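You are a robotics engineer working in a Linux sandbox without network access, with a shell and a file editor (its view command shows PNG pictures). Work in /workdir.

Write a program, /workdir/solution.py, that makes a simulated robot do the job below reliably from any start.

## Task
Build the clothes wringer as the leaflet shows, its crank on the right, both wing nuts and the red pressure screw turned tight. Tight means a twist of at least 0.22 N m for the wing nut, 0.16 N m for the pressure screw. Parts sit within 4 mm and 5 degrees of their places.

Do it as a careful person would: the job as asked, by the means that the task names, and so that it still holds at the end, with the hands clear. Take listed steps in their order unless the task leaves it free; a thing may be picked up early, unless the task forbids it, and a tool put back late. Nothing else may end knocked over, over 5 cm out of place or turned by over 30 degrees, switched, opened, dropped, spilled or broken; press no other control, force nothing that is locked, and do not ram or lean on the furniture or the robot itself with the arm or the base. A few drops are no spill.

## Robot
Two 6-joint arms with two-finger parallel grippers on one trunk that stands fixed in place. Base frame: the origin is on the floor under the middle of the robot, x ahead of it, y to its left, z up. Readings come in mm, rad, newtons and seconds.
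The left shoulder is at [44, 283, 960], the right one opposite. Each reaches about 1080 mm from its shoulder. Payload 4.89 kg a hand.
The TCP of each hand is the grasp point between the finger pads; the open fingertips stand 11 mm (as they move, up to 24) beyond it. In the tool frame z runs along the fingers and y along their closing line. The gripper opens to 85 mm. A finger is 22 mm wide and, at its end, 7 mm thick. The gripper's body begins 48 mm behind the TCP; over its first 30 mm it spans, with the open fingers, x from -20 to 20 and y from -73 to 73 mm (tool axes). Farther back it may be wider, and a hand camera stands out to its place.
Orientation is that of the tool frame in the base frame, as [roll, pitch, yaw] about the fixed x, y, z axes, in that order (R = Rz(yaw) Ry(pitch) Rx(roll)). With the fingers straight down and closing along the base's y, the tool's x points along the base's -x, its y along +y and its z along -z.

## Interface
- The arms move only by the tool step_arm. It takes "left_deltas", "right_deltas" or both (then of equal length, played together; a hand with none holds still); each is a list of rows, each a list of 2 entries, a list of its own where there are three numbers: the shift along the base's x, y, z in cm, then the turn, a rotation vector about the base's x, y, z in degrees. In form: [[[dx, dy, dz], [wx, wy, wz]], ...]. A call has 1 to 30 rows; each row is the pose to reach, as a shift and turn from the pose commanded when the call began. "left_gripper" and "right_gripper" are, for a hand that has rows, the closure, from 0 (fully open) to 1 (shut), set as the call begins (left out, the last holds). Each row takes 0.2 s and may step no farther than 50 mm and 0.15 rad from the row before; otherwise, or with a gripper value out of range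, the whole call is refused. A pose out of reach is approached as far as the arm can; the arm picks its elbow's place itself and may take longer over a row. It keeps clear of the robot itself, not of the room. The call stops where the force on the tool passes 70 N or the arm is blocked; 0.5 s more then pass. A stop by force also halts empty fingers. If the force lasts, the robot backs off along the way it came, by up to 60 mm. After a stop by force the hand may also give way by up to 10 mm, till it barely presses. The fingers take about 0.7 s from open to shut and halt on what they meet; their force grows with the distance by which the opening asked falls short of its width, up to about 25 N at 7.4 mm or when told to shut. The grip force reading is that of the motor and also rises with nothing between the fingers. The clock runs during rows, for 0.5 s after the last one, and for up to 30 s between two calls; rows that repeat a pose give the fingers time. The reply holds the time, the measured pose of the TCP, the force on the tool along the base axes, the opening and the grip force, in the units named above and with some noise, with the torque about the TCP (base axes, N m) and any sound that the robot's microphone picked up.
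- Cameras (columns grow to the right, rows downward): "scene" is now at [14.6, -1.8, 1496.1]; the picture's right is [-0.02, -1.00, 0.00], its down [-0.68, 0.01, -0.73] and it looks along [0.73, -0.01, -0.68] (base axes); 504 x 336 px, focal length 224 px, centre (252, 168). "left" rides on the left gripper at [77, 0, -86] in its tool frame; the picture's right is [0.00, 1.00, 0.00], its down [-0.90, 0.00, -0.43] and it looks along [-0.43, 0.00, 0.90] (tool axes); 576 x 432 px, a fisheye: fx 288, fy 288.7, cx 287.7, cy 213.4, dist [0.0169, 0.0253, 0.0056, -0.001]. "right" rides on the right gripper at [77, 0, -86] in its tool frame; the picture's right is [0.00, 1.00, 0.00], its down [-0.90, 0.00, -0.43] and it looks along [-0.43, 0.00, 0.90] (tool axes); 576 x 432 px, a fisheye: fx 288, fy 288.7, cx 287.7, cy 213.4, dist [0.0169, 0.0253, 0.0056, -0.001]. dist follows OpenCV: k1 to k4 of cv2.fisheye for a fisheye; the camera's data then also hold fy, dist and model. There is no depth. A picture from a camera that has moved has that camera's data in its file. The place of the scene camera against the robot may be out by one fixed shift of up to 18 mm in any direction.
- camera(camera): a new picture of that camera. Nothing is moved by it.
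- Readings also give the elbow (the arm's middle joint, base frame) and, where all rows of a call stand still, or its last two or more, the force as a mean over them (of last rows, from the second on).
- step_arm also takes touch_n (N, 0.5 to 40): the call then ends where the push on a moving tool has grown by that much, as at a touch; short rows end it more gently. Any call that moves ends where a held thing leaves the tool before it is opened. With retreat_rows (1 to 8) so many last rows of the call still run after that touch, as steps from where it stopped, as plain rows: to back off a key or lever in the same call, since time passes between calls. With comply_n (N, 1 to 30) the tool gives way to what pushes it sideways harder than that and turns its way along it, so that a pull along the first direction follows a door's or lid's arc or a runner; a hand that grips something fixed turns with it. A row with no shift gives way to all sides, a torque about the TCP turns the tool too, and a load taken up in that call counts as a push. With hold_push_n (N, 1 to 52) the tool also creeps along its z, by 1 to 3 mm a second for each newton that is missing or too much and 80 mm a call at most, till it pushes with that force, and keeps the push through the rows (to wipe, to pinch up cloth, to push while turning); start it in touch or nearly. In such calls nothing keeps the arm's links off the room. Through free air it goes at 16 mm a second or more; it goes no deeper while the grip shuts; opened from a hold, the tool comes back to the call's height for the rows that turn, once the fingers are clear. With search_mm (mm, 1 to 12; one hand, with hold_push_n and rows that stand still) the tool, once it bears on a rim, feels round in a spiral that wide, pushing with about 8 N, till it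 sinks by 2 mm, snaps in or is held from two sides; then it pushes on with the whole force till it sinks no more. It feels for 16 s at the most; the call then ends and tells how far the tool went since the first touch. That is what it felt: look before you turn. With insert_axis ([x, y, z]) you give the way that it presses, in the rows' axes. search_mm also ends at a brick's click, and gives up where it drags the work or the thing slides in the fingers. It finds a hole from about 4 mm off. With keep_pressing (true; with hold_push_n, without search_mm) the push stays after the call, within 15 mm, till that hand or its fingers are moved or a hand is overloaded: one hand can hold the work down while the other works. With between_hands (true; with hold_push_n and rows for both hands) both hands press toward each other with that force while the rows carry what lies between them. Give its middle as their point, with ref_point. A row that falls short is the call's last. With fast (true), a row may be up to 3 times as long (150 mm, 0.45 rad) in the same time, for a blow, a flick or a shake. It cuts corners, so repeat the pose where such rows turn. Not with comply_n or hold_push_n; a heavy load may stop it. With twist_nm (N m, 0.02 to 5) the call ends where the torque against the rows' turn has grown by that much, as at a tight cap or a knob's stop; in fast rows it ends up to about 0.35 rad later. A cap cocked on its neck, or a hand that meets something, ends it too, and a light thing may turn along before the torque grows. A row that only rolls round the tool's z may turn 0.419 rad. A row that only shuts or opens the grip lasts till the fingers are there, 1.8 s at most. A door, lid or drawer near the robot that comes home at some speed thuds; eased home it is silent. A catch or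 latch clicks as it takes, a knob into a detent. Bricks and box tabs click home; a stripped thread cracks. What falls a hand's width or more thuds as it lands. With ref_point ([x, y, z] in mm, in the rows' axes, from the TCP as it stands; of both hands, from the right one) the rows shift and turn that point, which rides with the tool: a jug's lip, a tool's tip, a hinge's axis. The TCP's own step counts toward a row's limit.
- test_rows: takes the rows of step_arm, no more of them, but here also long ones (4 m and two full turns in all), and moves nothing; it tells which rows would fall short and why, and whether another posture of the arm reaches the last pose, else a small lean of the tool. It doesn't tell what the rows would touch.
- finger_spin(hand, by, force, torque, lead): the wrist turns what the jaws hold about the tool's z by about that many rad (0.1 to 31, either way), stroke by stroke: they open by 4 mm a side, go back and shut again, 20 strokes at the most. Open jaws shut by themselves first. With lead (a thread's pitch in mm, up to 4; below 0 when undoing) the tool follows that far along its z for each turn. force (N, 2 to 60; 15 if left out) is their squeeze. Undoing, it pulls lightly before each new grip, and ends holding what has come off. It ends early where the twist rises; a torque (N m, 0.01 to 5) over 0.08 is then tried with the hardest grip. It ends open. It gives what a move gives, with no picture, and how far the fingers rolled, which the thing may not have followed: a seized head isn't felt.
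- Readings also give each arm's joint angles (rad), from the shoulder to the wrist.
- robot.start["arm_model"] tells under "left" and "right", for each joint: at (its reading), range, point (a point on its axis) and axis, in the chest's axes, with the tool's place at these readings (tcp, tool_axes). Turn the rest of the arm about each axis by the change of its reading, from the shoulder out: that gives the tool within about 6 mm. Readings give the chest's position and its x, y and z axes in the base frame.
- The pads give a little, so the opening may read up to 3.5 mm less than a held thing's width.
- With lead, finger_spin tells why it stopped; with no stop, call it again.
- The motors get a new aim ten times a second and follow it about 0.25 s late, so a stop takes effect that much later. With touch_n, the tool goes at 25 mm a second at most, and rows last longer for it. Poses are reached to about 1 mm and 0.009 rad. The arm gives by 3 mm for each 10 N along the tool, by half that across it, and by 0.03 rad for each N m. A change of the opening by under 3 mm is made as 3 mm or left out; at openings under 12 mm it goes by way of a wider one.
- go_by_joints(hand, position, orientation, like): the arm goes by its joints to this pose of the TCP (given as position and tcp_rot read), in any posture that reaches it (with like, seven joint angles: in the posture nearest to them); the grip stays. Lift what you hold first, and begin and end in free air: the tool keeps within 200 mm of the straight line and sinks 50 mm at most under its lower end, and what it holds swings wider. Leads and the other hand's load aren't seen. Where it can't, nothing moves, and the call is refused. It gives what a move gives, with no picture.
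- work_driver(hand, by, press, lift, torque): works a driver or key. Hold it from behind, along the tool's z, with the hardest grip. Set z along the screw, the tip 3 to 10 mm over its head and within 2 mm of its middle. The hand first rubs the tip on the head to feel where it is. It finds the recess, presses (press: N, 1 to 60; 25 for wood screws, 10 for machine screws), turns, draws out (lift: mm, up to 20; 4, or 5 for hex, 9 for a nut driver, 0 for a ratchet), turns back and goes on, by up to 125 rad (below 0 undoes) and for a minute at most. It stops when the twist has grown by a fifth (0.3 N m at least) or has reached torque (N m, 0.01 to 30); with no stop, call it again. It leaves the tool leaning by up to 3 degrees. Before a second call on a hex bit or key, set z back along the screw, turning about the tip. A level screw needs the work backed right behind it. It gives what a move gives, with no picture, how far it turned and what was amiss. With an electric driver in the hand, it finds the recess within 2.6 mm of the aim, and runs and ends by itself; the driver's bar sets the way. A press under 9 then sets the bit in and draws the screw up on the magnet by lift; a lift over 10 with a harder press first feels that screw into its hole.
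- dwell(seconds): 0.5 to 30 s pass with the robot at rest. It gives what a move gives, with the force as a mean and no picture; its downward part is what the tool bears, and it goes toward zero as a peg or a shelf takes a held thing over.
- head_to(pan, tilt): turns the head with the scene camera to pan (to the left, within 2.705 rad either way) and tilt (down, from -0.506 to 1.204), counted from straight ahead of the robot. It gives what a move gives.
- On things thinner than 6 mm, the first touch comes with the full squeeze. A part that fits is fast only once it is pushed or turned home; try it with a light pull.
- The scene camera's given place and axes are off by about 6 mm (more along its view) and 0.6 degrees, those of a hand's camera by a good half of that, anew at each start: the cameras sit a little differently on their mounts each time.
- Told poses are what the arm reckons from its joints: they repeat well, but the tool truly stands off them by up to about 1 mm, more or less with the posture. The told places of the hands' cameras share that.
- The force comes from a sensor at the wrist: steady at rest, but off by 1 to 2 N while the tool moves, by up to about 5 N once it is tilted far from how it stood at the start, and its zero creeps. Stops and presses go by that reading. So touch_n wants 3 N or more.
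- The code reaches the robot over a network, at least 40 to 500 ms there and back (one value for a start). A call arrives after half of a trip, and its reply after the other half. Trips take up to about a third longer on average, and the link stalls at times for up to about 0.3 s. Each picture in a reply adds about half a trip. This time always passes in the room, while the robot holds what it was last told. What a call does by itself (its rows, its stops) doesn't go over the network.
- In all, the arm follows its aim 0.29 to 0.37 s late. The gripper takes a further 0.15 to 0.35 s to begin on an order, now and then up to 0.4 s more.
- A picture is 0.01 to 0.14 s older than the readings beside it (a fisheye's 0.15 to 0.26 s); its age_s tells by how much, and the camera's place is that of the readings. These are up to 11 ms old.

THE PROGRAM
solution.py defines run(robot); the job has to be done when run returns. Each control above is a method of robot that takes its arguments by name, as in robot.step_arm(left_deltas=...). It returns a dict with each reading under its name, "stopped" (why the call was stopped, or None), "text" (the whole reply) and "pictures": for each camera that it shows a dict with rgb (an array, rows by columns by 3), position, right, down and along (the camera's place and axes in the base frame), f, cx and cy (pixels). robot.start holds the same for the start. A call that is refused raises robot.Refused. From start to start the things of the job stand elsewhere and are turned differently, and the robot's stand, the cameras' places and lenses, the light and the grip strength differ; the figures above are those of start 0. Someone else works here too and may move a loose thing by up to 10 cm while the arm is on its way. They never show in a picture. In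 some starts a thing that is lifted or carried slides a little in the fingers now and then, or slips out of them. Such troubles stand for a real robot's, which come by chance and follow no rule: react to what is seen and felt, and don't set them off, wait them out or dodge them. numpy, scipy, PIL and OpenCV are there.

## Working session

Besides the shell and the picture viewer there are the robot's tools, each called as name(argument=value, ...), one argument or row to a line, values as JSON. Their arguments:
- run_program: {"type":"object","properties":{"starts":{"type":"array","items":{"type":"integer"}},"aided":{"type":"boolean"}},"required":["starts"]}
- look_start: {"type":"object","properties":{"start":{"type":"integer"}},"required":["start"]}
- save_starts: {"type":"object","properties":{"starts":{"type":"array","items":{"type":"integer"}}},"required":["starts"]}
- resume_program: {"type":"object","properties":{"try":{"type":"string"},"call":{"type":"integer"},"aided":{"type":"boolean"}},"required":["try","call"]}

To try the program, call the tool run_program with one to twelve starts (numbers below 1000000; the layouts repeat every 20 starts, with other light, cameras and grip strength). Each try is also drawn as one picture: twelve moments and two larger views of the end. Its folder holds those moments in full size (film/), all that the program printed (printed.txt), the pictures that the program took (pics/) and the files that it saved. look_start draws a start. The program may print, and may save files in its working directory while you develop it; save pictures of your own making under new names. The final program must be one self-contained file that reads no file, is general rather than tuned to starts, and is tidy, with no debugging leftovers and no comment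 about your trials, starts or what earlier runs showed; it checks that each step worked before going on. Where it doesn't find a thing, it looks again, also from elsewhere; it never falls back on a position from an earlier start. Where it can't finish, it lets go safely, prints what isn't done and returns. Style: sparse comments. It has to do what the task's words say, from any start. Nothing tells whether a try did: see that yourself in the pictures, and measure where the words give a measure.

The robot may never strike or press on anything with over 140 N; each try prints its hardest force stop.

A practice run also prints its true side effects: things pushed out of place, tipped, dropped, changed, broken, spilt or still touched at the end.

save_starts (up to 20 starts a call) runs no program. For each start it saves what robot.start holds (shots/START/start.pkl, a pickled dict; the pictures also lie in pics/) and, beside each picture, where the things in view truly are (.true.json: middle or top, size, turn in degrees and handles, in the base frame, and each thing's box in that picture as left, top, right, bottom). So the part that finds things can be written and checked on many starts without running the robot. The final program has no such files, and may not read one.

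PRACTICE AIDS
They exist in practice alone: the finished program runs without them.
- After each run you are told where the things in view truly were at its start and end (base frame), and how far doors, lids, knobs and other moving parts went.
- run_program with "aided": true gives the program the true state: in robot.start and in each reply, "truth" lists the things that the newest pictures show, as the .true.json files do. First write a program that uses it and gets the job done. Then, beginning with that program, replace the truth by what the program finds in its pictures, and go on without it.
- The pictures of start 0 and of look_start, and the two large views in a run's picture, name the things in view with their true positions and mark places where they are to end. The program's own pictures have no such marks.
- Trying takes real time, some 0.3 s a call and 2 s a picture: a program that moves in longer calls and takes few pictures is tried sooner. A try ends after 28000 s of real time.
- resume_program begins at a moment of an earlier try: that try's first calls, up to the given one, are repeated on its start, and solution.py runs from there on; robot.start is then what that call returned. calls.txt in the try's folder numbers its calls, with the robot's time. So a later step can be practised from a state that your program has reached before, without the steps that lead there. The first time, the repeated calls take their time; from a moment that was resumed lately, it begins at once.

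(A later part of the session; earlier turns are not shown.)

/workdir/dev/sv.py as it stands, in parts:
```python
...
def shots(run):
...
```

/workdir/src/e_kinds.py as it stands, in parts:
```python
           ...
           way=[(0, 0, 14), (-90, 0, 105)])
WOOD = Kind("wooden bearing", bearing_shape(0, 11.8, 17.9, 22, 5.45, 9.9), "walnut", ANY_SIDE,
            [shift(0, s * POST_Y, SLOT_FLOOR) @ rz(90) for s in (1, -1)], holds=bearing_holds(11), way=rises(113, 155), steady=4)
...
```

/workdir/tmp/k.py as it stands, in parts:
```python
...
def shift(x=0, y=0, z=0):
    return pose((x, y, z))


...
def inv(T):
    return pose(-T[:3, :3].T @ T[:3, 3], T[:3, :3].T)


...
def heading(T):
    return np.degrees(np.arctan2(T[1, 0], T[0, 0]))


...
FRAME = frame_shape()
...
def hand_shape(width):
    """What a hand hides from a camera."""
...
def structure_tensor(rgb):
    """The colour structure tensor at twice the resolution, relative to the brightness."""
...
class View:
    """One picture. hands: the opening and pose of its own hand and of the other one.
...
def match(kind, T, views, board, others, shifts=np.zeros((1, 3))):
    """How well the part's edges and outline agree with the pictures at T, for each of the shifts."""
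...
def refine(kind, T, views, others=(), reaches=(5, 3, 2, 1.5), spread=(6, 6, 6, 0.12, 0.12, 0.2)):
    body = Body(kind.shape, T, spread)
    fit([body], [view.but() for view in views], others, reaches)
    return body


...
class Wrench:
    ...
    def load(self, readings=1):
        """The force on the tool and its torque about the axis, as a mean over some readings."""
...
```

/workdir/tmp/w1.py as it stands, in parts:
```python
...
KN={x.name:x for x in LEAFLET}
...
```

```bash
cd /workdir && awk '/=== step 1 /{p=1} /=== step 3 /{p=0} p' runs/024_start47/log.txt | grep -v " frame \|reply" | cut -c1-150 | sed 's/-0\.0/0/g; s/wooden bearing //' | awk '/ leg /{n++; printf "%s%s ", ($4=="True"?"T":"f"), $7; next} {print}' | head -70
```

```text
75 183s === step 1 wooden bearing
80 196s close 0.93 (0.6 0.9) (-213.3 86.5 -2.2) 0.71
80 196s plan seat (1.6 left 44.5)
82 201s pregrasp 0.49 235.66 (-0.4 0.1 -1.7 -0.1 0.0 -0.6) #5
88 211s grip 25.70 25.20 (0.4 1.8 0.5)
90 213s measure 0.66 167.33 (1.3 -0.4 -2.6 0.6 3.4 -0.4) (0.5 0.6 0.2) #6
91 215s plan seat (0.2 left 44.5)
95 226s measure 0.52 261.70 (-0.9 0.5 0.6 -1.6 -0.7 -2.0) (0.5 0.2 0.2) 0.60 204.96 (-0.5 -0.6 -0.7 0 0 0.1) #7
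101 236s measure 0.55 348.21 (0.1 -0.1 0.5 0.6 0.6 1.0) (0.5 0.2 0.2) 0.64 247.63 (-0.3 -0.6 -0.5 0.0 0 0.1) #8
T106.4) T105.6) T100.8) T100.4) T100.3) 109 248s descend 98.25
114 254s measure 0.58 324.86 (0.2 0.3 0.1 -0.5 -0.2 -0.2) (0.5 0.2 0.2) 0.60 248.87 (-0.2 -0.5 -0.5 0.0 0 0.0) #9
T104.0) T98.5) T98.3) T98.1) 121 266s descend 96.55
124 267s measure 0.59 276.51 (-0.2 -0.1 -0.1 0.3 0.1 0.1) (0.5 0.2 0.2) 0.62 154.92 (-0.1 -0.5 -0.8 0.0 0 0.0) #10
T108.8) T107.1) T106.9) T104.9) T104.9) T104.7) 133 281s descend 102.94
136 282s measure 0.61 276.11 (0.0 -0.2 0 0 -0.1 0.0) (0.5 0.2 0.2) 0.63 153.56 (0.8 -0.3 -0.9 0 0.0 -0.1) #11
T105.9) T99.3) T96.0) T95.9) T95.7) 144 295s descend 94.05
147 297s measure 0.61 281.71 (-0.4 0.1 0.2 -0.4 0.1 -0.2) (0.5 0.2 0.2) 0.60 154.36 (0.7 -0.3 -0.5 0 0.0 -0.1) #12
T107.8) T98.3) T97.1) T96.9) T96.8) 155 310s descend 95.37
158 311s measure 0.63 279.21 (0.1 0.4 -0.2 -0.3 0.1 -0.5) (0.5 0.2 0.2) 0.63 151.98 (0.8 0 -0.7 0 0.0 -0.1) #13
T109.9) T109.7) T109.9) 164 321s descend 108.33
165 322s setback the part does not go in T165:(-223 -151 10)/-128.0 165:(1 108 194)/86.0
171 337s plan seat (0.4 left 0.1)
175 348s measure 0.64 258.57 (0.9 0 -0.2 -0.7 0.2 -0.3) (0.5 0.2 0.2) 0.60 208.49 (0.4 -0.1 -0.6 0 0.0 -0.1) #14
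181 362s measure 0.61 276.22 (-0.5 -0.6 -0.1 0.6 -0.3 0.4) (0.5 0.2 0.2) 0.61 226.41 (0.4 -0.2 -0.4 0 0.0 -0.1) #15
T103.3) T97.4) T97.2) T97.0) 188 373s descend 95.82
193 383s measure 0.63 274.40 (0.2 0.4 0 0.4 0.1 0.4) (0.5 0.2 0.2) 0.62 215.70 (0.4 0.1 -0.6 0 0.0 -0.1) #16
T96.9) T96.5) T96.0) T95.8) T95.6) 201 396s descend 94.40
204 398s measure 0.62 279.05 (-0.6 -0.2 0.2 0.0 -0.1 0.0) (0.5 0.2 0.2) 0.61 155.71 (0.9 0.0 -0.7 0 0.0 -0.1) #17
T107.1) T104.1) T97.9) T97.7) T97.6) 212 410s descend 95.38
215 412s measure 0.64 276.09 (0.3 0 0.1 -0.1 0.1 -0.1) (0.5 0.2 0.2) 0.59 153.55 (1.2 0.1 -0.5 0 0.0 -0.1) #18
T102.2) T95.7) T95.4) T95.7) 222 423s descend 93.99
225 425s measure 0.60 274.40 (0.0 0.1 -0.3 0.1 -0.2 0.2) (0.5 0.2 0.2) 0.59 153.25 (1.2 0.1 -0.6 0 0.0 -0.1) #19
T105.7) T93.7) T93.5) T93.4) 232 436s descend 92.13
235 438s measure 0.64 274.40 (0.1 0.2 0.1 -0.3 0.1 -0.1) (0.5 0.2 0.2) 0.62 153.39 (1.5 0.2 -0.7 0 0.0 -0.1) #20
T107.8) T105.1) T102.6) T95.9) T95.6) T95.2) 244 452s descend 93.32
245 454s setback the part does not go in T245:(-223 -151 10)/-128.0 245:(3 110 194)/87.0
251 468s plan board (2.7 left 0.4)
260 489s close 1.04 (1.8 2.7) (-191.5 113.1 -2.1) 0.95
260 489s plan seat (1.7 left 44.2)
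262 497s pregrasp 0.54 236.51 (-0.4 0.9 -2.8 0.4 0.3 0.1) #21
268 507s grip 25.10 25.20 (-0.2 -0.3 2.4)
270 509s measure 0.54 159.51 (-0.3 -0.4 0.2 0.6 -1.0 -0.6) (0.4 0.7 0.2) #22
271 511s plan seat (0.4 left 44.2)
275 523s measure 0.63 268.32 (0.2 0.2 2.0 -1.7 0.3 -0.3) (0.5 0.2 0.2) 0.57 209.03 (2.2 0.1 -0.4 0 0.0 -0.1) #23
281 534s measure 0.59 325.94 (1.1 0.4 -1.4 0.0 1.2 -0.5) (0.5 0.2 0.2) 0.62 262.09 (2.0 0.2 -0.5 0 0.0 -0.1) #24
T88.8) T88.3) T84.4) T84.1) T83.9) 289 547s descend 82.67
294 553s measure 0.63 323.88 (0.4 0.1 -0.4 -0.2 0.2 -0.6) (0.5 0.2 0.2) 0.61 261.38 (2.1 0.3 -0.6 0 0.0 -0.1) #25
T103.8) f69.7) f34.5) f-0.2) 301 569s descend -1.36
305 573s confirm 0.57 340.74 (1.6 2.8) (0.3 -0.8 -1.4 -0.5 0.5 -2.7) #26
305 573s === step 2 wooden bearing
310 586s close 1.16 (0.3 0.2) (-223.0 -149.9 -2.1) 0.71
310 586s plan seat (1.2 left 59.3)
313 598s pregrasp 0.34 214.26 (-0.8 -1.2 0.0 -0.3 -0.5 -1.6) #27
319 609s grip 25.10 25.20 (1.1 4.9 0.1)
321 611s measure 0.55 115.06 (-0.4 0.1 2.3 -0.3 -0.1 0.1) (0.6 0.6 0.3) #28
322 613s plan seat (0.2 left 59.3)
326 623s measure 0.63 194.30 (0.9 0 -1.1 -0.8 0.1 -0.4) (0.5 0.2 0.2) 0.54 203.44 (-0.5 0.3 -0.7 0.0 0.0 -0.2) #29
333 647s plan seat (0.3 left 0.2)
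338 665s measure 0.63 222.64 (2.0 -0.7 6.3 0.6 -3.6 0.4) (0.5 0.2 0.2) 0.60 203.24 (-0.2 -1.4 -0.2 0.0 0.0 0) #30
344 677s measure 0.61 337.49 (3.0 0.4 0.3 -0.2 2.5 0.3) (0.5 0.2 0.2) 0.66 231.93 (-0.8 -1.2 -0.3 0.0 0 0) #31
T104.3) f69.3) f34.1) f0.2) 351 693s descend -1.27
355 698s confirm 0.57 168.88 (0.6 1.1) (-0.2 -0.2 -0.6 0.5 0.5 -0.8) #32
```

```bash
cd /workdir && export OMP_NUM_THREADS=1 OPENBLAS_NUM_THREADS=1 && cat > tmp/y7.py <<'E'
from w1 import *
# closing-axis misalignment of bearings in each measure, and the number of stalls that followed
for n in (42,43,44,45,46,47,49,50,53,56,57,59):
    run=f'024_start{n}'; Sx=pickle.load(open(f'/workdir/runs/{run}/shots.pkl','rb')); St=pickle.load(open(f'/workdir/runs/{run}/states.pkl','rb')); out=[];T=0
    for l in open(f'/workdir/runs/{run}/log.txt'):
        w=l.split()
        if ' measure ' in l: s=Sx[int(l.split('#')[1].split()[0])];T=0
        if ' leg ' in l: T+='True' in l
        if ' descend ' in l and 'bearing' in s['bodies'][0][0]:
            tool=s['views'][0]['tool']; B=s['bodies'][0][1]; c=B[:3,:3].T@tool[:3,1]; k=np.abs(c).argmax(); c=c*np.sign(c[k]); 
            out.append('%s%s(%.1f,%.1f)%d%s'%(s['bodies'][0][0][0],'xyz'[k],*np.degrees(np.delete(c,k)),T,'!' if float(w[3])>2 else ''))
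    print(n,'%.1f'%heading(St[0]['frame']),*out)
E
python3 tmp/y7.py; python3 dev/sv.py 024_start47 9:c 13:c 16:c 24:c 25:c
```

```text
42 -0.9 wx(-1.1,-0.0)2 wx(-0.7,0.5)0 bx(0.2,1.4)1 bx(-0.4,0.4)1
43 0.0 wx(0.5,0.3)0 wx(0.3,-0.4)0 bx(0.2,0.9)0 bx(0.2,0.6)1
44 0.3 wx(-1.9,0.1)3 wx(0.6,-0.5)3 bx(0.6,0.3)0 bx(-0.8,0.2)1
45 -1.4 wx(-0.8,-0.2)1 wx(1.2,0.2)1
46 0.7 wx(2.3,-0.4)4! wx(0.9,0.2)0 wx(0.5,0.1)5! wx(0.3,0.1)0 bx(0.2,-0.5)0 bx(0.2,0.4)0
47 -0.9 wx(-1.4,0.7)5! wx(-1.9,0.5)4! wx(-1.6,0.6)6! wx(-1.6,0.6)5! wx(-2.0,0.5)5! wx(-2.6,0.7)3! wx(-2.6,0.6)4! wx(-2.0,0.6)5! wx(-2.0,0.5)5! wx(-2.2,0.6)4! wx(-1.9,0.6)4! wx(-2.2,0.4)6! wx(-1.7,-0.2)5! wx(-2.4,-0.5)1 wx(-0.4,-0.7)1 bx(-2.2,-1.0)3 bx(-2.0,-0.4)7! bx(-1.9,-0.2)5! bx(-1.3,-0.1)7! bx(-1.4,-0.4)6! bx(-1.6,-0.3)9
49 -0.0 wx(0.8,-0.6)0 wx(0.2,0.6)1 bx(-0.1,0.1)0 bx(0.9,0.8)6
50 0.9 wx(0.1,0.2)0 wx(1.8,-0.4)0 bx(0.6,0.5)0 bx(0.4,-0.2)1
53 -0.3 wx(-0.5,0.0)3 wx(-0.6,-0.0)6 bx(-2.0,1.2)11 bx(0.8,-0.2)16! bx(0.9,1.1)3
56 -0.1 wx(-1.2,1.0)6! wx(-1.4,0.7)8 wx(1.8,0.5)5! wx(1.0,-0.5)9 bx(-0.1,-0.9)0 bx(-1.0,0.6)4! bx(0.3,0.4)3
57 -0.1 wx(2.3,-0.8)1 wx(-0.3,-0.1)0 bx(-0.3,0.2)1 bx(-0.0,0.2)2
59 0.1 wx(1.7,-0.0)1 wx(0.0,0.8)0 bx(-1.6,-0.7)0 bx(-1.2,0.0)3! bx(-1.2,0.4)4! bx(-0.6,0.4)3! bx(-0.3,0.3)2
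```

View /workdir/tmp/a.png

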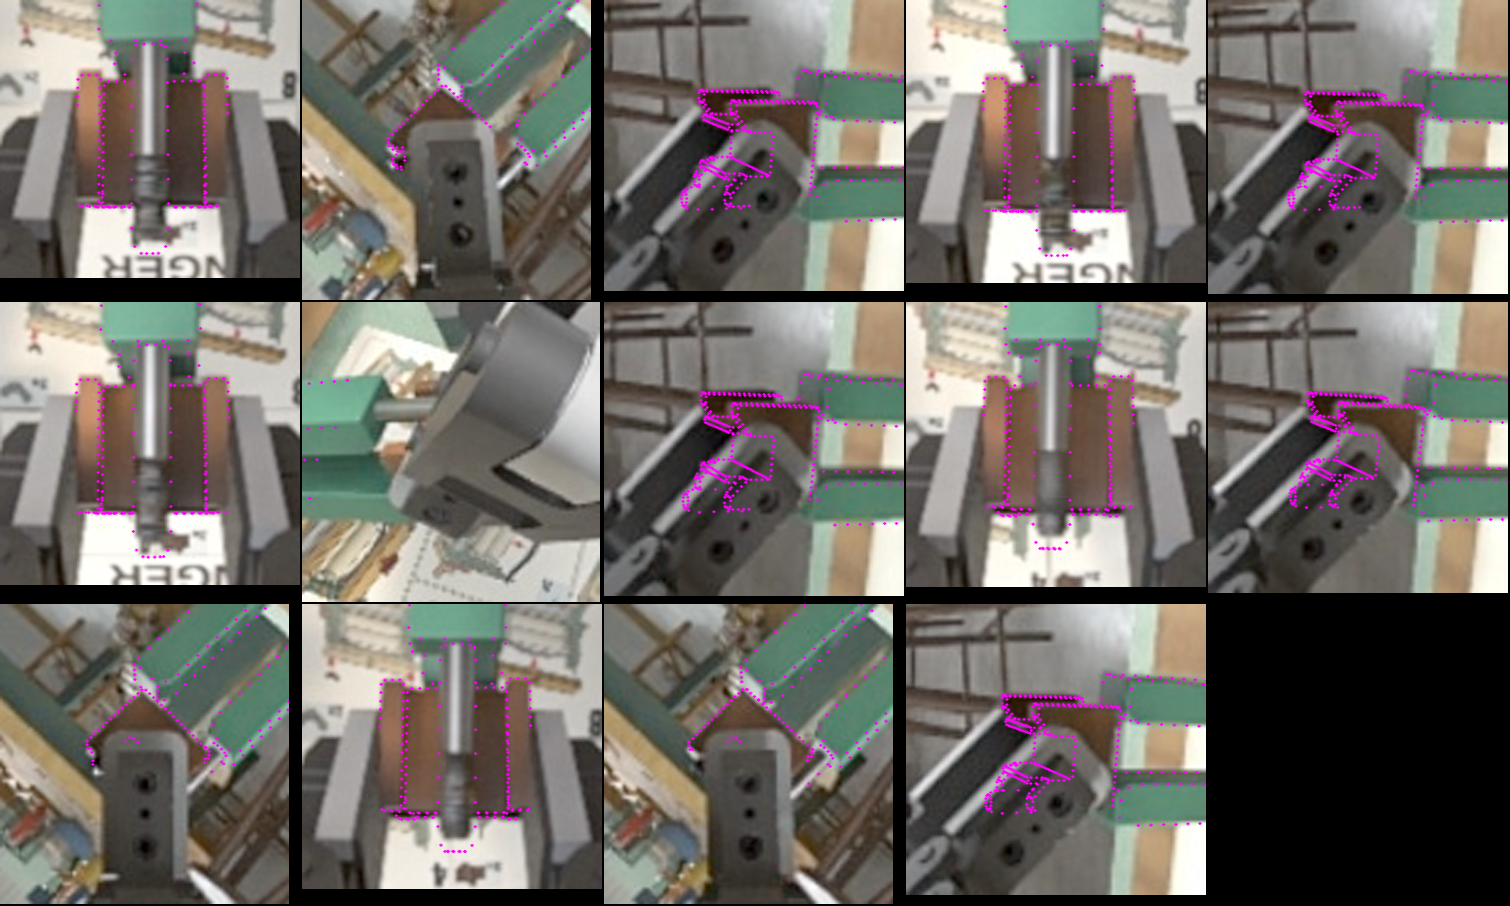

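```bash
cd /workdir && cat > tmp/y8.py <<'E'
import re,sys,glob
for f in sorted(glob.glob('runs/%s_start*/log.txt'%sys.argv[1])):
    out='';n=0
    for l in open(f):
        w=l.split()
        if len(w)<3: continue
        if '=== step' in l and w[4] in('9','10','11'): out+='\n   %s:'%w[4]
        if w[2]=='swing': out+=' | %s%s/%s%s'%(w[4][0],w[5][:-3],w[7][:-3],'S(%s)'%w[8][:-3] if w[9]=='True' else '')
        if w[2]=='probe': out+=' %.0f'%(100*float(w[3]))
        if w[2]=='slip': out+=' slip'
        if w[2]=='setback' and out: out+=' !'+w[4][:5]
    print(f[14:-8],out.replace('\n','',1))
E
python3 tmp/y8.py 024
```

```text
42    9: | l0/180 11 | l0/52S(27) 12 12 3 2 10 | l0/180 18 | l0/52S(25) 11 7 12 11 8 | l0/52S(30) 51
   10: | r0/180 9 13 | r0/52S(29) 13 -1 4 1 7 | r0/180 24 | r0/52S(28) 44
   11: | l0/180 22 | l0/52S(33) 57
43    9: | l0/180 15 | l0/52S(33) 15 5 10 9 8 | l0/180 26 | l0/52S(30) 51
   10: | r15/90 7 slip | r15/52S(33) 18 13 16 7 11 | r15/52S(27) 48
   11: | l15/90 22 | l30/52S(25) 56
44    9: !finge !finge !finge | l30/90 slip | r60/52S(53) 2 0 1 | l30/90 8 slip | r60/52S(56) 0 9 -0 | l30/90 4 2 slip | r60/52S(55) 7 1 1 | l30/90 1 slip | r60/52S(55) 0 1 2 | l30/90 10 slip | l30/52S(28) -0 7 3 0 -1 | l30/90 28 | l30/52S(25) 50
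   10: !finge !finge !finge !finge | r30/90 slip | r45/52S(66) 4 2 3 1 0 | r30/90 slip | r30/52S(28) 5 3 5 | r30/90 slip | r45/52S(45) 41 12 17 14 6 | r30/52S(31) 65
   11: | r45/90 49
45 
46    9: | l0/180 9 13 | l0/52S(32) 8 11 3 11 8 | l0/52S(33) 48
   10: !finge | r0/180 12 | r0/52S(31) 5 12 2 2 -3 | r0/180 27 | r0/52S(31) 35 14 9 12 11 | r0/52S(32) 56
   11: | l15/90 23 | r15/52S(35) 88
47    9: | l15/90 13 | l15/52S(27) 8 -6 4 -6 -8 | l15/90 5 -1 29 | l15/52S(25) 46
   10: | l45/90 slip | r45/52S(34) 2 3 9 | l45/90 16 | r45/52S(28) -7 -12 -1 3 -6 | l45/90 15 | r45/52S(28) 50
   11: | l30/90 25 | l45/30S(25) 71
49    9: | l0/180 11 | l0/52S(30) 18 0 9 9 14 | l0/52S(34) 54
   10: | r0/180 11 | r0/52S(33) 6 10 10 7 3 | r0/180 22 | r0/52S(33) 47
   11: | r0/180 21 | r0/52S(33) 53 !part
50    9: | l15/90 7 0 slip | l15/52S(33) 18 9 4 14 9 | l15/52S(28) 45
   10: !finge !part | r60/90 5 1 -0 2 3 1 slip | r60/52S(34) -6 6 2 | r60/90 -1 -2 -5 3 1 -0 -0 1 -0 1 3 -1 -1 -1 2 1 2 0 -3 2 18 | r60/52S(48) 40 36
   11: | l30/90 2 -0 0 -0 2 6 0 3 5 56 !part
53    9: | l15/90 slip | l15/52S(28) 3 4 8 4 9 | l15/90 16 | l15/52S(26) 38 13 6 13 12 | l15/52S(28) 57
   10: | r15/90 5 9 10 | r15/52S(33) 45 12 18 14 12 | r15/52S(28) 51
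   11: | l30/90 -3 -8 41 !is !is
56    9: | l0/180 11 | l0/52S(29) 10 9 -2 6 1 | l0/180 32 | l0/52S(25) 33 5 2 2 8 | l0/180 18 | l0/52S(28) 40 15 13 8 11 | l0/52S(30) 57
   10: !finge !finge | r0/180 12 | r0/52S(31) 16 1 8 11 -2 | r0/52S(34) 37 19 13 13 9 | r0/52S(30) 62
   11: | r15/90 21 | r15/52S(30) 82
57    9: | l0/180 13 | r15/52S(30) 21 8 8 8 8 | l0/180 31 | l0/52S(30) 55
   10: | r0/180 14 | r0/52S(29) 15 7 5 6 -0 | r0/180 30 | r0/52S(30) 53
   11: | r0/180 16 | r0/52S(29) 7 6 7 4 9 | r0/180 22 | r0/52S(30) 56 !is !is !is !part !part
59    9: | l30/90 5 2 -1 4 slip | l30/30S(25) 17 20 | r60/52S(43) 44
   10: | r30/90 3 6 1 5 4 6 3 6 0 4 3 3 3 7 0 2 3 2 5 2 6 6 5 2 2 3 6 3 6 2 2 6 3 7 7 3 5 3 7 -1 1 -1 5 2 5 0 5 4 4 -1 7 slip | r30/52S(33) 42 21 16 18 16 | r30/52S(33) 49
   11: | l45/90 4 7 4 7 5 2 4 4 4 1 6 7 7 15 | r45/52S(32) 101
```

```bash
cd /workdir && for s in 59 46 56 47 43; do echo "== $s"; awk '/=== step 11/{p=1} /=== step 12/{p=0} p' runs/024_start$s/log.txt | grep -E "swing|shut|turn|probe|wings|loads" | tail -11 | cut -d' ' -f3- | sed 's/-0\.0/0/g; s/  */ /g' | cut -c1-100 | grep -v loads; done; grep -il crack runs/*/log.txt runs/*/calls.txt
```

```text
== 59
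 probe 0.15
wings 0.54 197.15 (-0.2 -0.9 -9.9 0.7 -0.4 114.8) #78 T1627:(-1 -2 198)/113.0
swing 2.53 right 45.00 -277.50 52.50 32.13 True
wings 0.53 205.02 (0.1 0.9 -9.1 -0.2 0.7 112.0) #79 T1632:(-1 -2 198)/113.0
 shut 23.70 (6.0 0.4 1.9) 1.03
 probe 1.01
wings 0.50 207.31 (0.4 1.3 -7.8 0.4 0.5 104.6) #80 T1657:(-1 -2 198)/104.0
== 46
 probe 0.23
wings 0.54 196.15 (-0.2 0.6 -9.0 0.4 0.2 116.7) #82 T1233:(0 0 200)/116.0
swing 2.07 right 15.00 -277.50 52.50 35.02 True
wings 0.50 198.01 (0.9 0.4 -10.5 -0.1 0.8 114.7) #83 T1237:(0 0 200)/116.0
 shut 23.20 (4.0 0.2 1.0) 0.87
 probe 0.88
wings 0.52 194.88 (0.6 -0.2 -11.0 0.7 0.2 107.6) #84 T1263:(0 0 200)/107.0
== 56
 probe 0.21
wings 0.51 195.40 (-0.8 0.1 -9.4 0.7 -0.8 113.7) #91 T1438:(1 -1 199)/112.0
swing 2.07 right 15.00 -277.50 52.50 30.81 True
wings 0.48 200.01 (-1.0 -0.2 -9.6 0.8 -1.1 116.1) #92 T1442:(1 -1 199)/112.0
 shut 21.60 (5.8 0.9 1.3) 0.80
 probe 0.82
wings 0.50 198.67 (0.3 -0.5 -9.2 0.5 -0.2 106.6) #93 T1468:(1 -1 199)/104.0
== 47
 probe 0.25
wings 0.50 201.19 (-0.4 -0.8 -9.6 1.6 -0.7 147.2) #110 T1696:(0 -1 198)/143.0
swing 3.98 left 45.00 -60.00 30.00 25.29 True
wings 0.50 202.41 (0.1 0.1 -9.1 -0.3 0.2 143.3) #111 T1700:(0 -1 198)/143.0
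 shut 18.40 (-2.7 -1.5 1.0) 0.64
 probe 0.71
wings 0.60 203.51 (0.2 0.1 -9.6 0.9 -0.1 136.4) #112 T1725:(0 -1 198)/133.0
== 43
 probe 0.22
wings 0.53 197.08 (-0.3 0.0 -10.0 0.5 -0.2 145.6) #81 T1261:(-0 -1 199)/145.0
swing 2.50 left 30.00 -60.00 52.50 25.46 True
wings 0.46 202.64 (-0.3 0.2 -9.4 -0.3 0.5 144.3) #82 T1265:(-0 -1 199)/145.0
 shut 18.40 (-0.1 0.8 1.6) 0.58
 probe 0.56
wings 0.55 199.40 (0.1 0.4 -10.2 0.8 -0.1 135.1) #83 T1291:(-0 -1 199)/134.0
```

```bash
cd /workdir && grep -h -B2 -A1 "no free way" runs/024_start*/log.txt | cut -c1-150 | sed 's/-0\.0/0/g' | head -30; grep -c "setback" runs/024_start*/log.txt | sed 's/runs.024_start//; s/.log.txt//' | tr '\n' ' '; grep -h "setback" runs/024_start*/log.txt | cut -d' ' -f4-9 | sed 's/ T[0-9].*//' | sort | uniq -c; sed -n 60,155p src/d_kin.py
```

```text
1391 3066s measure 0.57 130.46 (-0.6 0.1 1.0 0.9 0.9 -0.1) (0.2 0.7 0.9) #84
1392 3068s plan feed board hand (1.7 right 20.5)
1393 3073s setback there is no free way for the arm T1393:(-161 90 112)/-61.0 1393:(-61 -0 15)/-90.0
1396 3082s plan feed board hand (1.7 right 0.2)
1397 3087s setback there is no free way for the arm T1397:(-160 90 112)/-60.0 1397:(-61 -0 15)/-90.0
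1400 3097s plan feed board hand (1.7 right 0.1)
42:4 43:3 44:7 45:9 46:1 47:3 49:1 50:5 53:2 56:2 57:5 59:0      11 the fingers missed the part
      2 the part does not go in
      2 the part is no longer where
      6 the part met something over its
      8 the part slipped out of the
      2 there is no free way for
     11 there is no way to take
        azimuth = np.arctan2(head[..., 1], head[..., 0]) + s * np.arctan2(WRIST_SIDE, np.sqrt(np.abs(radius2)))
        out = np.stack([np.cos(azimuth), np.sin(azimuth), 0 * azimuth], -1)
        across = out[..., [1, 0, 2]] * (-1, 1, 0)
        link = unit(np.cross(z, across) + 1e-9)
        r, h = dot(head - WRIST_LINK * link, out), head[..., 2] - WRIST_LINK * link[..., 2]
        cosine = np.clip((r * r + h * h - UPPER_ARM ** 2 - FOREARM ** 2) / (2 * UPPER_ARM * FOREARM), -1, 1)
        elbow = np.arccos(cosine)
        shoulder = np.arctan2(r, h) - np.arctan2(FOREARM * np.sin(elbow), UPPER_ARM + FOREARM * cosine)
        pitch = shoulder + elbow + np.pi / 2 - np.arctan2(dot(link, out), link[..., 2])
        q = np.stack([-s * azimuth, shoulder, elbow, (pitch + 1.3) % (2 * np.pi) - 1.3,
                      np.arccos(np.clip(-s * dot(z, across), -1, 1)),
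                      np.arctan2(s * dot(x, np.cross(z, link)), -dot(x, link))], -1)
        fine = np.all((q > JOINT_LOW - slack) & (q < JOINT_HIGH + slack), -1) & (radius2 > 1e4)
        return np.where(fine[..., None], q, np.nan)

    def along(self, tools, slack=0.0):
        """The joint angles for a run of nearby poses, or None unless the arm passes through all of them."""
        qs = self.joints(tools, slack)
        return None if np.isnan(qs).any() or np.abs(np.diff(qs, axis=0)).max(initial=0) > 1 else qs


def strain(q):
    """A cost for postures near the stretched elbow, the straight wrist or the end of the last joint."""
    excess = [3 * (0.55 - q[..., 2]), 3 * (abs(q[..., 4] - np.pi / 2) - 1), 2 * (abs(q[..., 5]) - 2.6)]
    return np.maximum(excess, 0).sum(0)


def carried(poses, spheres):
    poses = np.reshape(poses, (-1, 4, 4))
    centres = spheres[:, :3] @ poses[:, :3, :3].transpose(0, 2, 1) + poses[:, None, :3, 3]
    return np.dstack([centres, np.tile(spheres[:, 3], (len(poses), 1))])


class Cloud:
    """Spheres as an obstacle."""

    def __init__(self, spheres):
        self.centres, self.radii = spheres[:, :3], spheres[:, 3:]
        low, high = (self.centres - self.radii).min(0), (self.centres + self.radii).max(0)
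        self.middle, self.half = (low + high) / 2, (high - low) / 2

    def gap(self, points):
        return (cdist(self.centres, points) - self.radii).min(0)


def clearance(spheres, obstacles, cap=15.0):
    """For each set of spheres, its least distance from the obstacles, counted up to cap."""
    flat = spheres.reshape(-1, 4)
    least = np.full(len(flat), float(cap))
    for shape, T in obstacles:
        points = (flat[:, :3] - T[:3, 3]) @ T[:3, :3]
        beyond = np.abs(points - shape.middle) - shape.half
        near = np.flatnonzero(np.maximum(np.maximum(beyond[:, 0], beyond[:, 1]), beyond[:, 2]) - flat[:, 3] < least)
        for k in range(0, len(near), 4000):
            some = near[k:k + 4000]
            least[some] = np.minimum(least[some], shape.gap(points[some]) - flat[some, 3])
    return least.reshape(spheres.shape[:2]).min(1, initial=cap)


def find_path(linkage, start, goal, hand, obstacles, margin=14):
    """A smooth curve of joint angles that keeps clear of the obstacles, or None."""
    rise, draw_in = np.array([0, -1, 0, -1, 0, 0]), np.array([0, -0.55, 1, 0.45, 0, 0])
    detours = [(k * rise, k * rise) for k in (0, 0.12, 0.25, 0.4)]
    for size in np.linspace(0.3, 1.1, 90):
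        detours.append([size * (RANDOM.uniform(0, 0.8) * rise + RANDOM.uniform(-0.1, 1.3) * draw_in
                                + RANDOM.normal(0, (0.2, 0, 0, 0.4, 0.4, 0.5))) for _ in range(2)])
    ends = clearance(linkage.spheres([start, goal], hand), obstacles, margin) - 1.5
    for first, second in detours if ends[1] > -5 else ():
        knots = np.array([start, 0.85 * start + 0.15 * goal + first, 0.15 * start + 0.85 * goal + second, goal])
        span = np.abs(np.diff(knots, axis=0) * LEVERS).sum()
        u = np.linspace(0, 1, int(span / 15) + 8)[:, None]
        qs = np.hstack([(1 - u) ** 3, 3 * u * (1 - u) ** 2, 3 * u * u * (1 - u), u ** 3]) @ knots
        low, high = np.min([JOINT_LOW, start, goal], 0) - 1e-6, np.max([JOINT_HIGH, start, goal], 0) + 1e-6
        if np.any((qs < low) | (qs > high)):
            continue
        away = [np.linalg.norm((qs - q) * LEVERS, axis=1) for q in (start, goal)]
        needed = np.minimum(margin, np.minimum(*(end + 0.08 * d for end, d in zip(ends, away))))
        if all(np.all(clearance(linkage.spheres(qs[k::6], hand), obstacles, margin) >= needed[k::6])
               for k in (0, 3, 1, 4, 2, 5)):
            return qs
    return None


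def timed(linkage, qs):
    """The tool poses, one for each row, that play a curve of joint angles with a soft start and stop."""
    tools = linkage.chain(qs)[0]
    turns = np.linalg.norm(rotvec(tools[1:, :3, :3] @ tools[:-1, :3, :3].transpose(0, 2, 1)), axis=1)
    rows = np.max([np.linalg.norm(np.diff(tools[:, :3, 3], axis=0), axis=1) / 44, turns / 0.135,
                   np.abs(np.diff(qs, axis=0)).max(1) / 0.17], 0)
    clock = np.r_[0, np.cumsum(rows + 1e-9)]
    count = int(clock[-1]) + 3
    pace = np.minimum(np.minimum(np.arange(count) + 1, count - np.arange(count)) * 0.4, 1)
    moments = np.cumsum(pace) / pace.sum() * clock[-1]
    if np.diff(np.r_[0, moments]).max() > 1:
        moments = np.linspace(0, clock[-1], count + 1)[1:]
    return list(linkage.chain(np.column_stack([np.interp(moments, clock, q) for q in qs.T]))[0])
```

```bash
cd /workdir && export OMP_NUM_THREADS=1 OPENBLAS_NUM_THREADS=1 && cat > tmp/y9.py <<'E'
from w1 import *
import time,collections
def views_of(s):
    views=[]
    for d in s['views']:
        v=View.__new__(View); vars(v).update(d); v.rgb=cv2.imdecode(d['rgb'],1); v.colours=None; v.tensor=structure_tensor(v.rgb)
        v.blockers=[(hand_shape(round(v.width) if k==0 else 85),T) for k,(_,T) in enumerate(d['blockers'])]; views.append(v)
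    return views
def slid(kind,T,views,board,others):
    near,tried=np.arange(-15,15,1.5),[]
    for far in range(-90,91,30):
        scores=match(kind,T@shift(far),views,board,others,np.outer(near,T[:3,0]))-np.abs(far+near)/2000
        tried.append((scores.max(),T@shift(far+near[scores.argmax()])))
    return max(tried,key=lambda t:t[0])[1]
def rate(kind,T,views,board,others):
    b=refine(kind,T,views,others,(3,2),(1.5,1.5,1.5,0.03,0.03,0.03)); return b.support+match(kind,b.T,views,board,others)[0],b.T
if __name__=='__main__':
  rng=np.random.default_rng(0); R=collections.defaultdict(list)
  for n in map(int,sys.argv[1:]):
    run=f'024_start{n}'; Sx=pickle.load(open(f'/workdir/runs/{run}/shots.pkl','rb')); St=pickle.load(open(f'/workdir/runs/{run}/states.pkl','rb')); step=0
    for l in open(f'/workdir/runs/{run}/log.txt'):
        w=l.split()
        if '=== step' in l: step=int(w[4])
        if len(w)<3 or w[2] not in('measure','pregrasp'): continue
        k=int(l.split('#')[1].split()[0]); s=Sx[k]; kind=KN[s['bodies'][0][0]]; T0=s['bodies'][0][1]
        if not kind.long: continue
        vs=views_of(s); board=St[0]['board']
        others=[(FRAME,St[step]['frame'])]+[(KN[nm].shape,T) for nm,T,seated in St[step]['parts'] if seated]
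        for off in (0,rng.choice((-70,-30,30,70))):
            T1=T0@shift(off); a=rate(kind,T1,vs,board,others); b=rate(kind,slid(kind,T1,vs,board,others),vs,board,others)
            d=(inv(T0)@b[1])[0,3]
            if off==0 and abs(d)>5: print(n,k,w[2],kind.name,len(vs),'slide %.0f gain %.2f'%(d,b[0]-a[0]))
            if off: R[kind.name,w[2],len(vs)>1].append((abs(d)<4,b[0]-a[0]))
  for key,r in sorted(R.items()): r=np.array(r); print(*key,len(r),'found %d'%r[:,0].sum(),'gains',np.round(np.percentile(r[r[:,0]>0,1],(0,25,50)),2) if r[:,0].any() else '', 'wrong gains',np.round(r[r[:,0]==0,1],2))
E
(python3 tmp/y9.py 42 43 44 46 47 > tmp/o1.txt 2>&1 &); time python3 tmp/y9.py 49 50 53 56 57 59 > tmp/o2.txt 2>&1; cat tmp/o1.txt tmp/o2.txt
```

```text
42 0 pregrasp drip pan 1 slide -46 gain 0.50
42 1 measure drip pan 1 slide -42 gain 0.21
42 2 measure drip pan 2 slide -45 gain 0.35
42 3 measure drip pan 2 slide -46 gain 0.32
42 4 measure drip pan 2 slide -46 gain 0.24
42 5 pregrasp drip pan 1 slide -14 gain 0.06
42 6 measure drip pan 1 slide -19 gain 0.26
42 7 measure drip pan 2 slide -18 gain 0.25
42 8 measure drip pan 2 slide -18 gain 0.22
42 9 measure drip pan 2 slide -15 gain 0.26
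42 95 measure feed board 1 slide 15 gain -0.00
43 85 measure feed board 1 slide -18 gain -0.08
44 1 measure drip pan 1 slide 21 gain -0.15
44 3 measure drip pan 2 slide 8 gain 0.04
46 89 measure feed board 2 slide -17 gain -0.10
crank roller measure False 5 found 5 gains [0.38 0.41 0.42] wrong gains []
crank roller measure True 10 found 6 gains [0.4  0.46 0.54] wrong gains [0.22 0.48 0.53 0.46]
crank roller pregrasp False 5 found 5 gains [0.86 0.96 1.03] wrong gains []
drip pan measure False 7 found 4 gains [0.28 0.46 0.63] wrong gains [ 0.3   0.34 -0.16]
drip pan measure True 18 found 11 gains [0.22 0.29 0.33] wrong gains [0.49 0.1  0.12 0.2  0.34 0.67 0.31]
drip pan pregrasp False 7 found 4 gains [0.25 0.31 0.5 ] wrong gains [0.52 0.42 0.14]
feed board measure False 6 found 1 gains [0.41 0.41 0.41] wrong gains [ 0.02  0.19 -0.    0.15  0.13]
feed board measure True 20 found 17 gains [0.06 0.12 0.19] wrong gains [0.12 0.02 0.25]
feed board pregrasp False 6 found 6 gains [0.1  0.17 0.25] wrong gains []
leaf spring measure False 5 found 5 gains [0.58 0.81 0.83] wrong gains []
leaf spring measure True 10 found 10 gains [0.53 0.63 0.76] wrong gains []
leaf spring pregrasp False 6 found 6 gains [0.46 0.46 0.48] wrong gains []
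plain roller measure False 6 found 6 gains [0.17 0.58 0.81] wrong gains []
plain roller measure True 10 found 10 gains [0.29 0.4  0.45] wrong gains []
plain roller pregrasp False 7 found 7 gains [0.66 0.75 0.81] wrong gains []
top bar measure False 5 found 5 gains [0.42 0.46 0.49] wrong gains []
top bar measure True 12 found 11 gains [0.25 0.37 0.46] wrong gains [0.02]
top bar pregrasp False 6 found 6 gains [0.2  0.4  0.49] wrong gains []
49 83 measure feed board 1 slide 15 gain 0.01
49 84 measure feed board 2 slide -15 gain -0.09
50 1 measure drip pan 1 slide -46 gain 0.01
50 2 measure drip pan 2 slide -30 gain 0.32
50 3 measure drip pan 2 slide -27 gain 0.28
50 4 measure drip pan 2 slide -25 gain 0.27
50 91 measure feed board 1 slide -19 gain -0.13
56 18 measure crank roller 1 slide 9 gain -0.15
56 95 measure feed board 1 slide -10 gain -0.00
56 96 measure feed board 2 slide -17 gain -0.05
57 16 measure crank roller 1 slide 7 gain -0.31
57 93 pregrasp feed board 1 slide 6 gain -0.00
57 94 pregrasp feed board 1 slide 45 gain 0.17
crank roller measure False 6 found 4 gains [0.17 0.53 0.66] wrong gains [0.37 0.4 ]
crank roller measure True 12 found 12 gains [0.29 0.36 0.45] wrong gains []
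crank roller pregrasp False 6 found 6 gains [1.   1.02 1.1 ] wrong gains []
drip pan measure False 7 found 5 gains [0.22 0.33 0.34] wrong gains [0.67 0.23]
drip pan measure True 15 found 12 gains [0.18 0.27 0.31] wrong gains [0.37 0.3  0.71]
drip pan pregrasp False 7 found 7 gains [0.29 0.31 0.41] wrong gains []
feed board measure False 8 found 3 gains [0.29 0.34 0.39] wrong gains [ 0.2  -0.01  0.47  0.11  0.02]
feed board measure True 25 found 19 gains [0.08 0.15 0.2 ] wrong gains [-0.    0.19  0.16  0.04  0.06  0.08]
feed board pregrasp False 10 found 8 gains [0.22 0.31 0.33] wrong gains [ 0.  -0.3]
leaf spring measure False 6 found 6 gains [0.63 0.77 1.06] wrong gains []
leaf spring measure True 13 found 13 gains [0.48 0.71 0.78] wrong gains []
leaf spring pregrasp False 6 found 6 gains [0.21 0.49 0.59] wrong gains []
plain roller measure False 6 found 5 gains [0.14 0.33 0.61] wrong gains [0.83]
plain roller measure True 12 found 12 gains [0.21 0.48 0.52] wrong gains []
plain roller pregrasp False 6 found 6 gains [0.75 0.77 0.84] wrong gains []
top bar measure False 6 found 5 gains [0.54 0.64 0.69] wrong gains [0.3]
top bar measure True 12 found 10 gains [0.23 0.43 0.44] wrong gains [0.08 0.04]
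top bar pregrasp False 6 found 6 gains [0.3  0.48 0.59] wrong gains []
real	0m59.927s
user	0m55.645s
sys	0m1.119s
```

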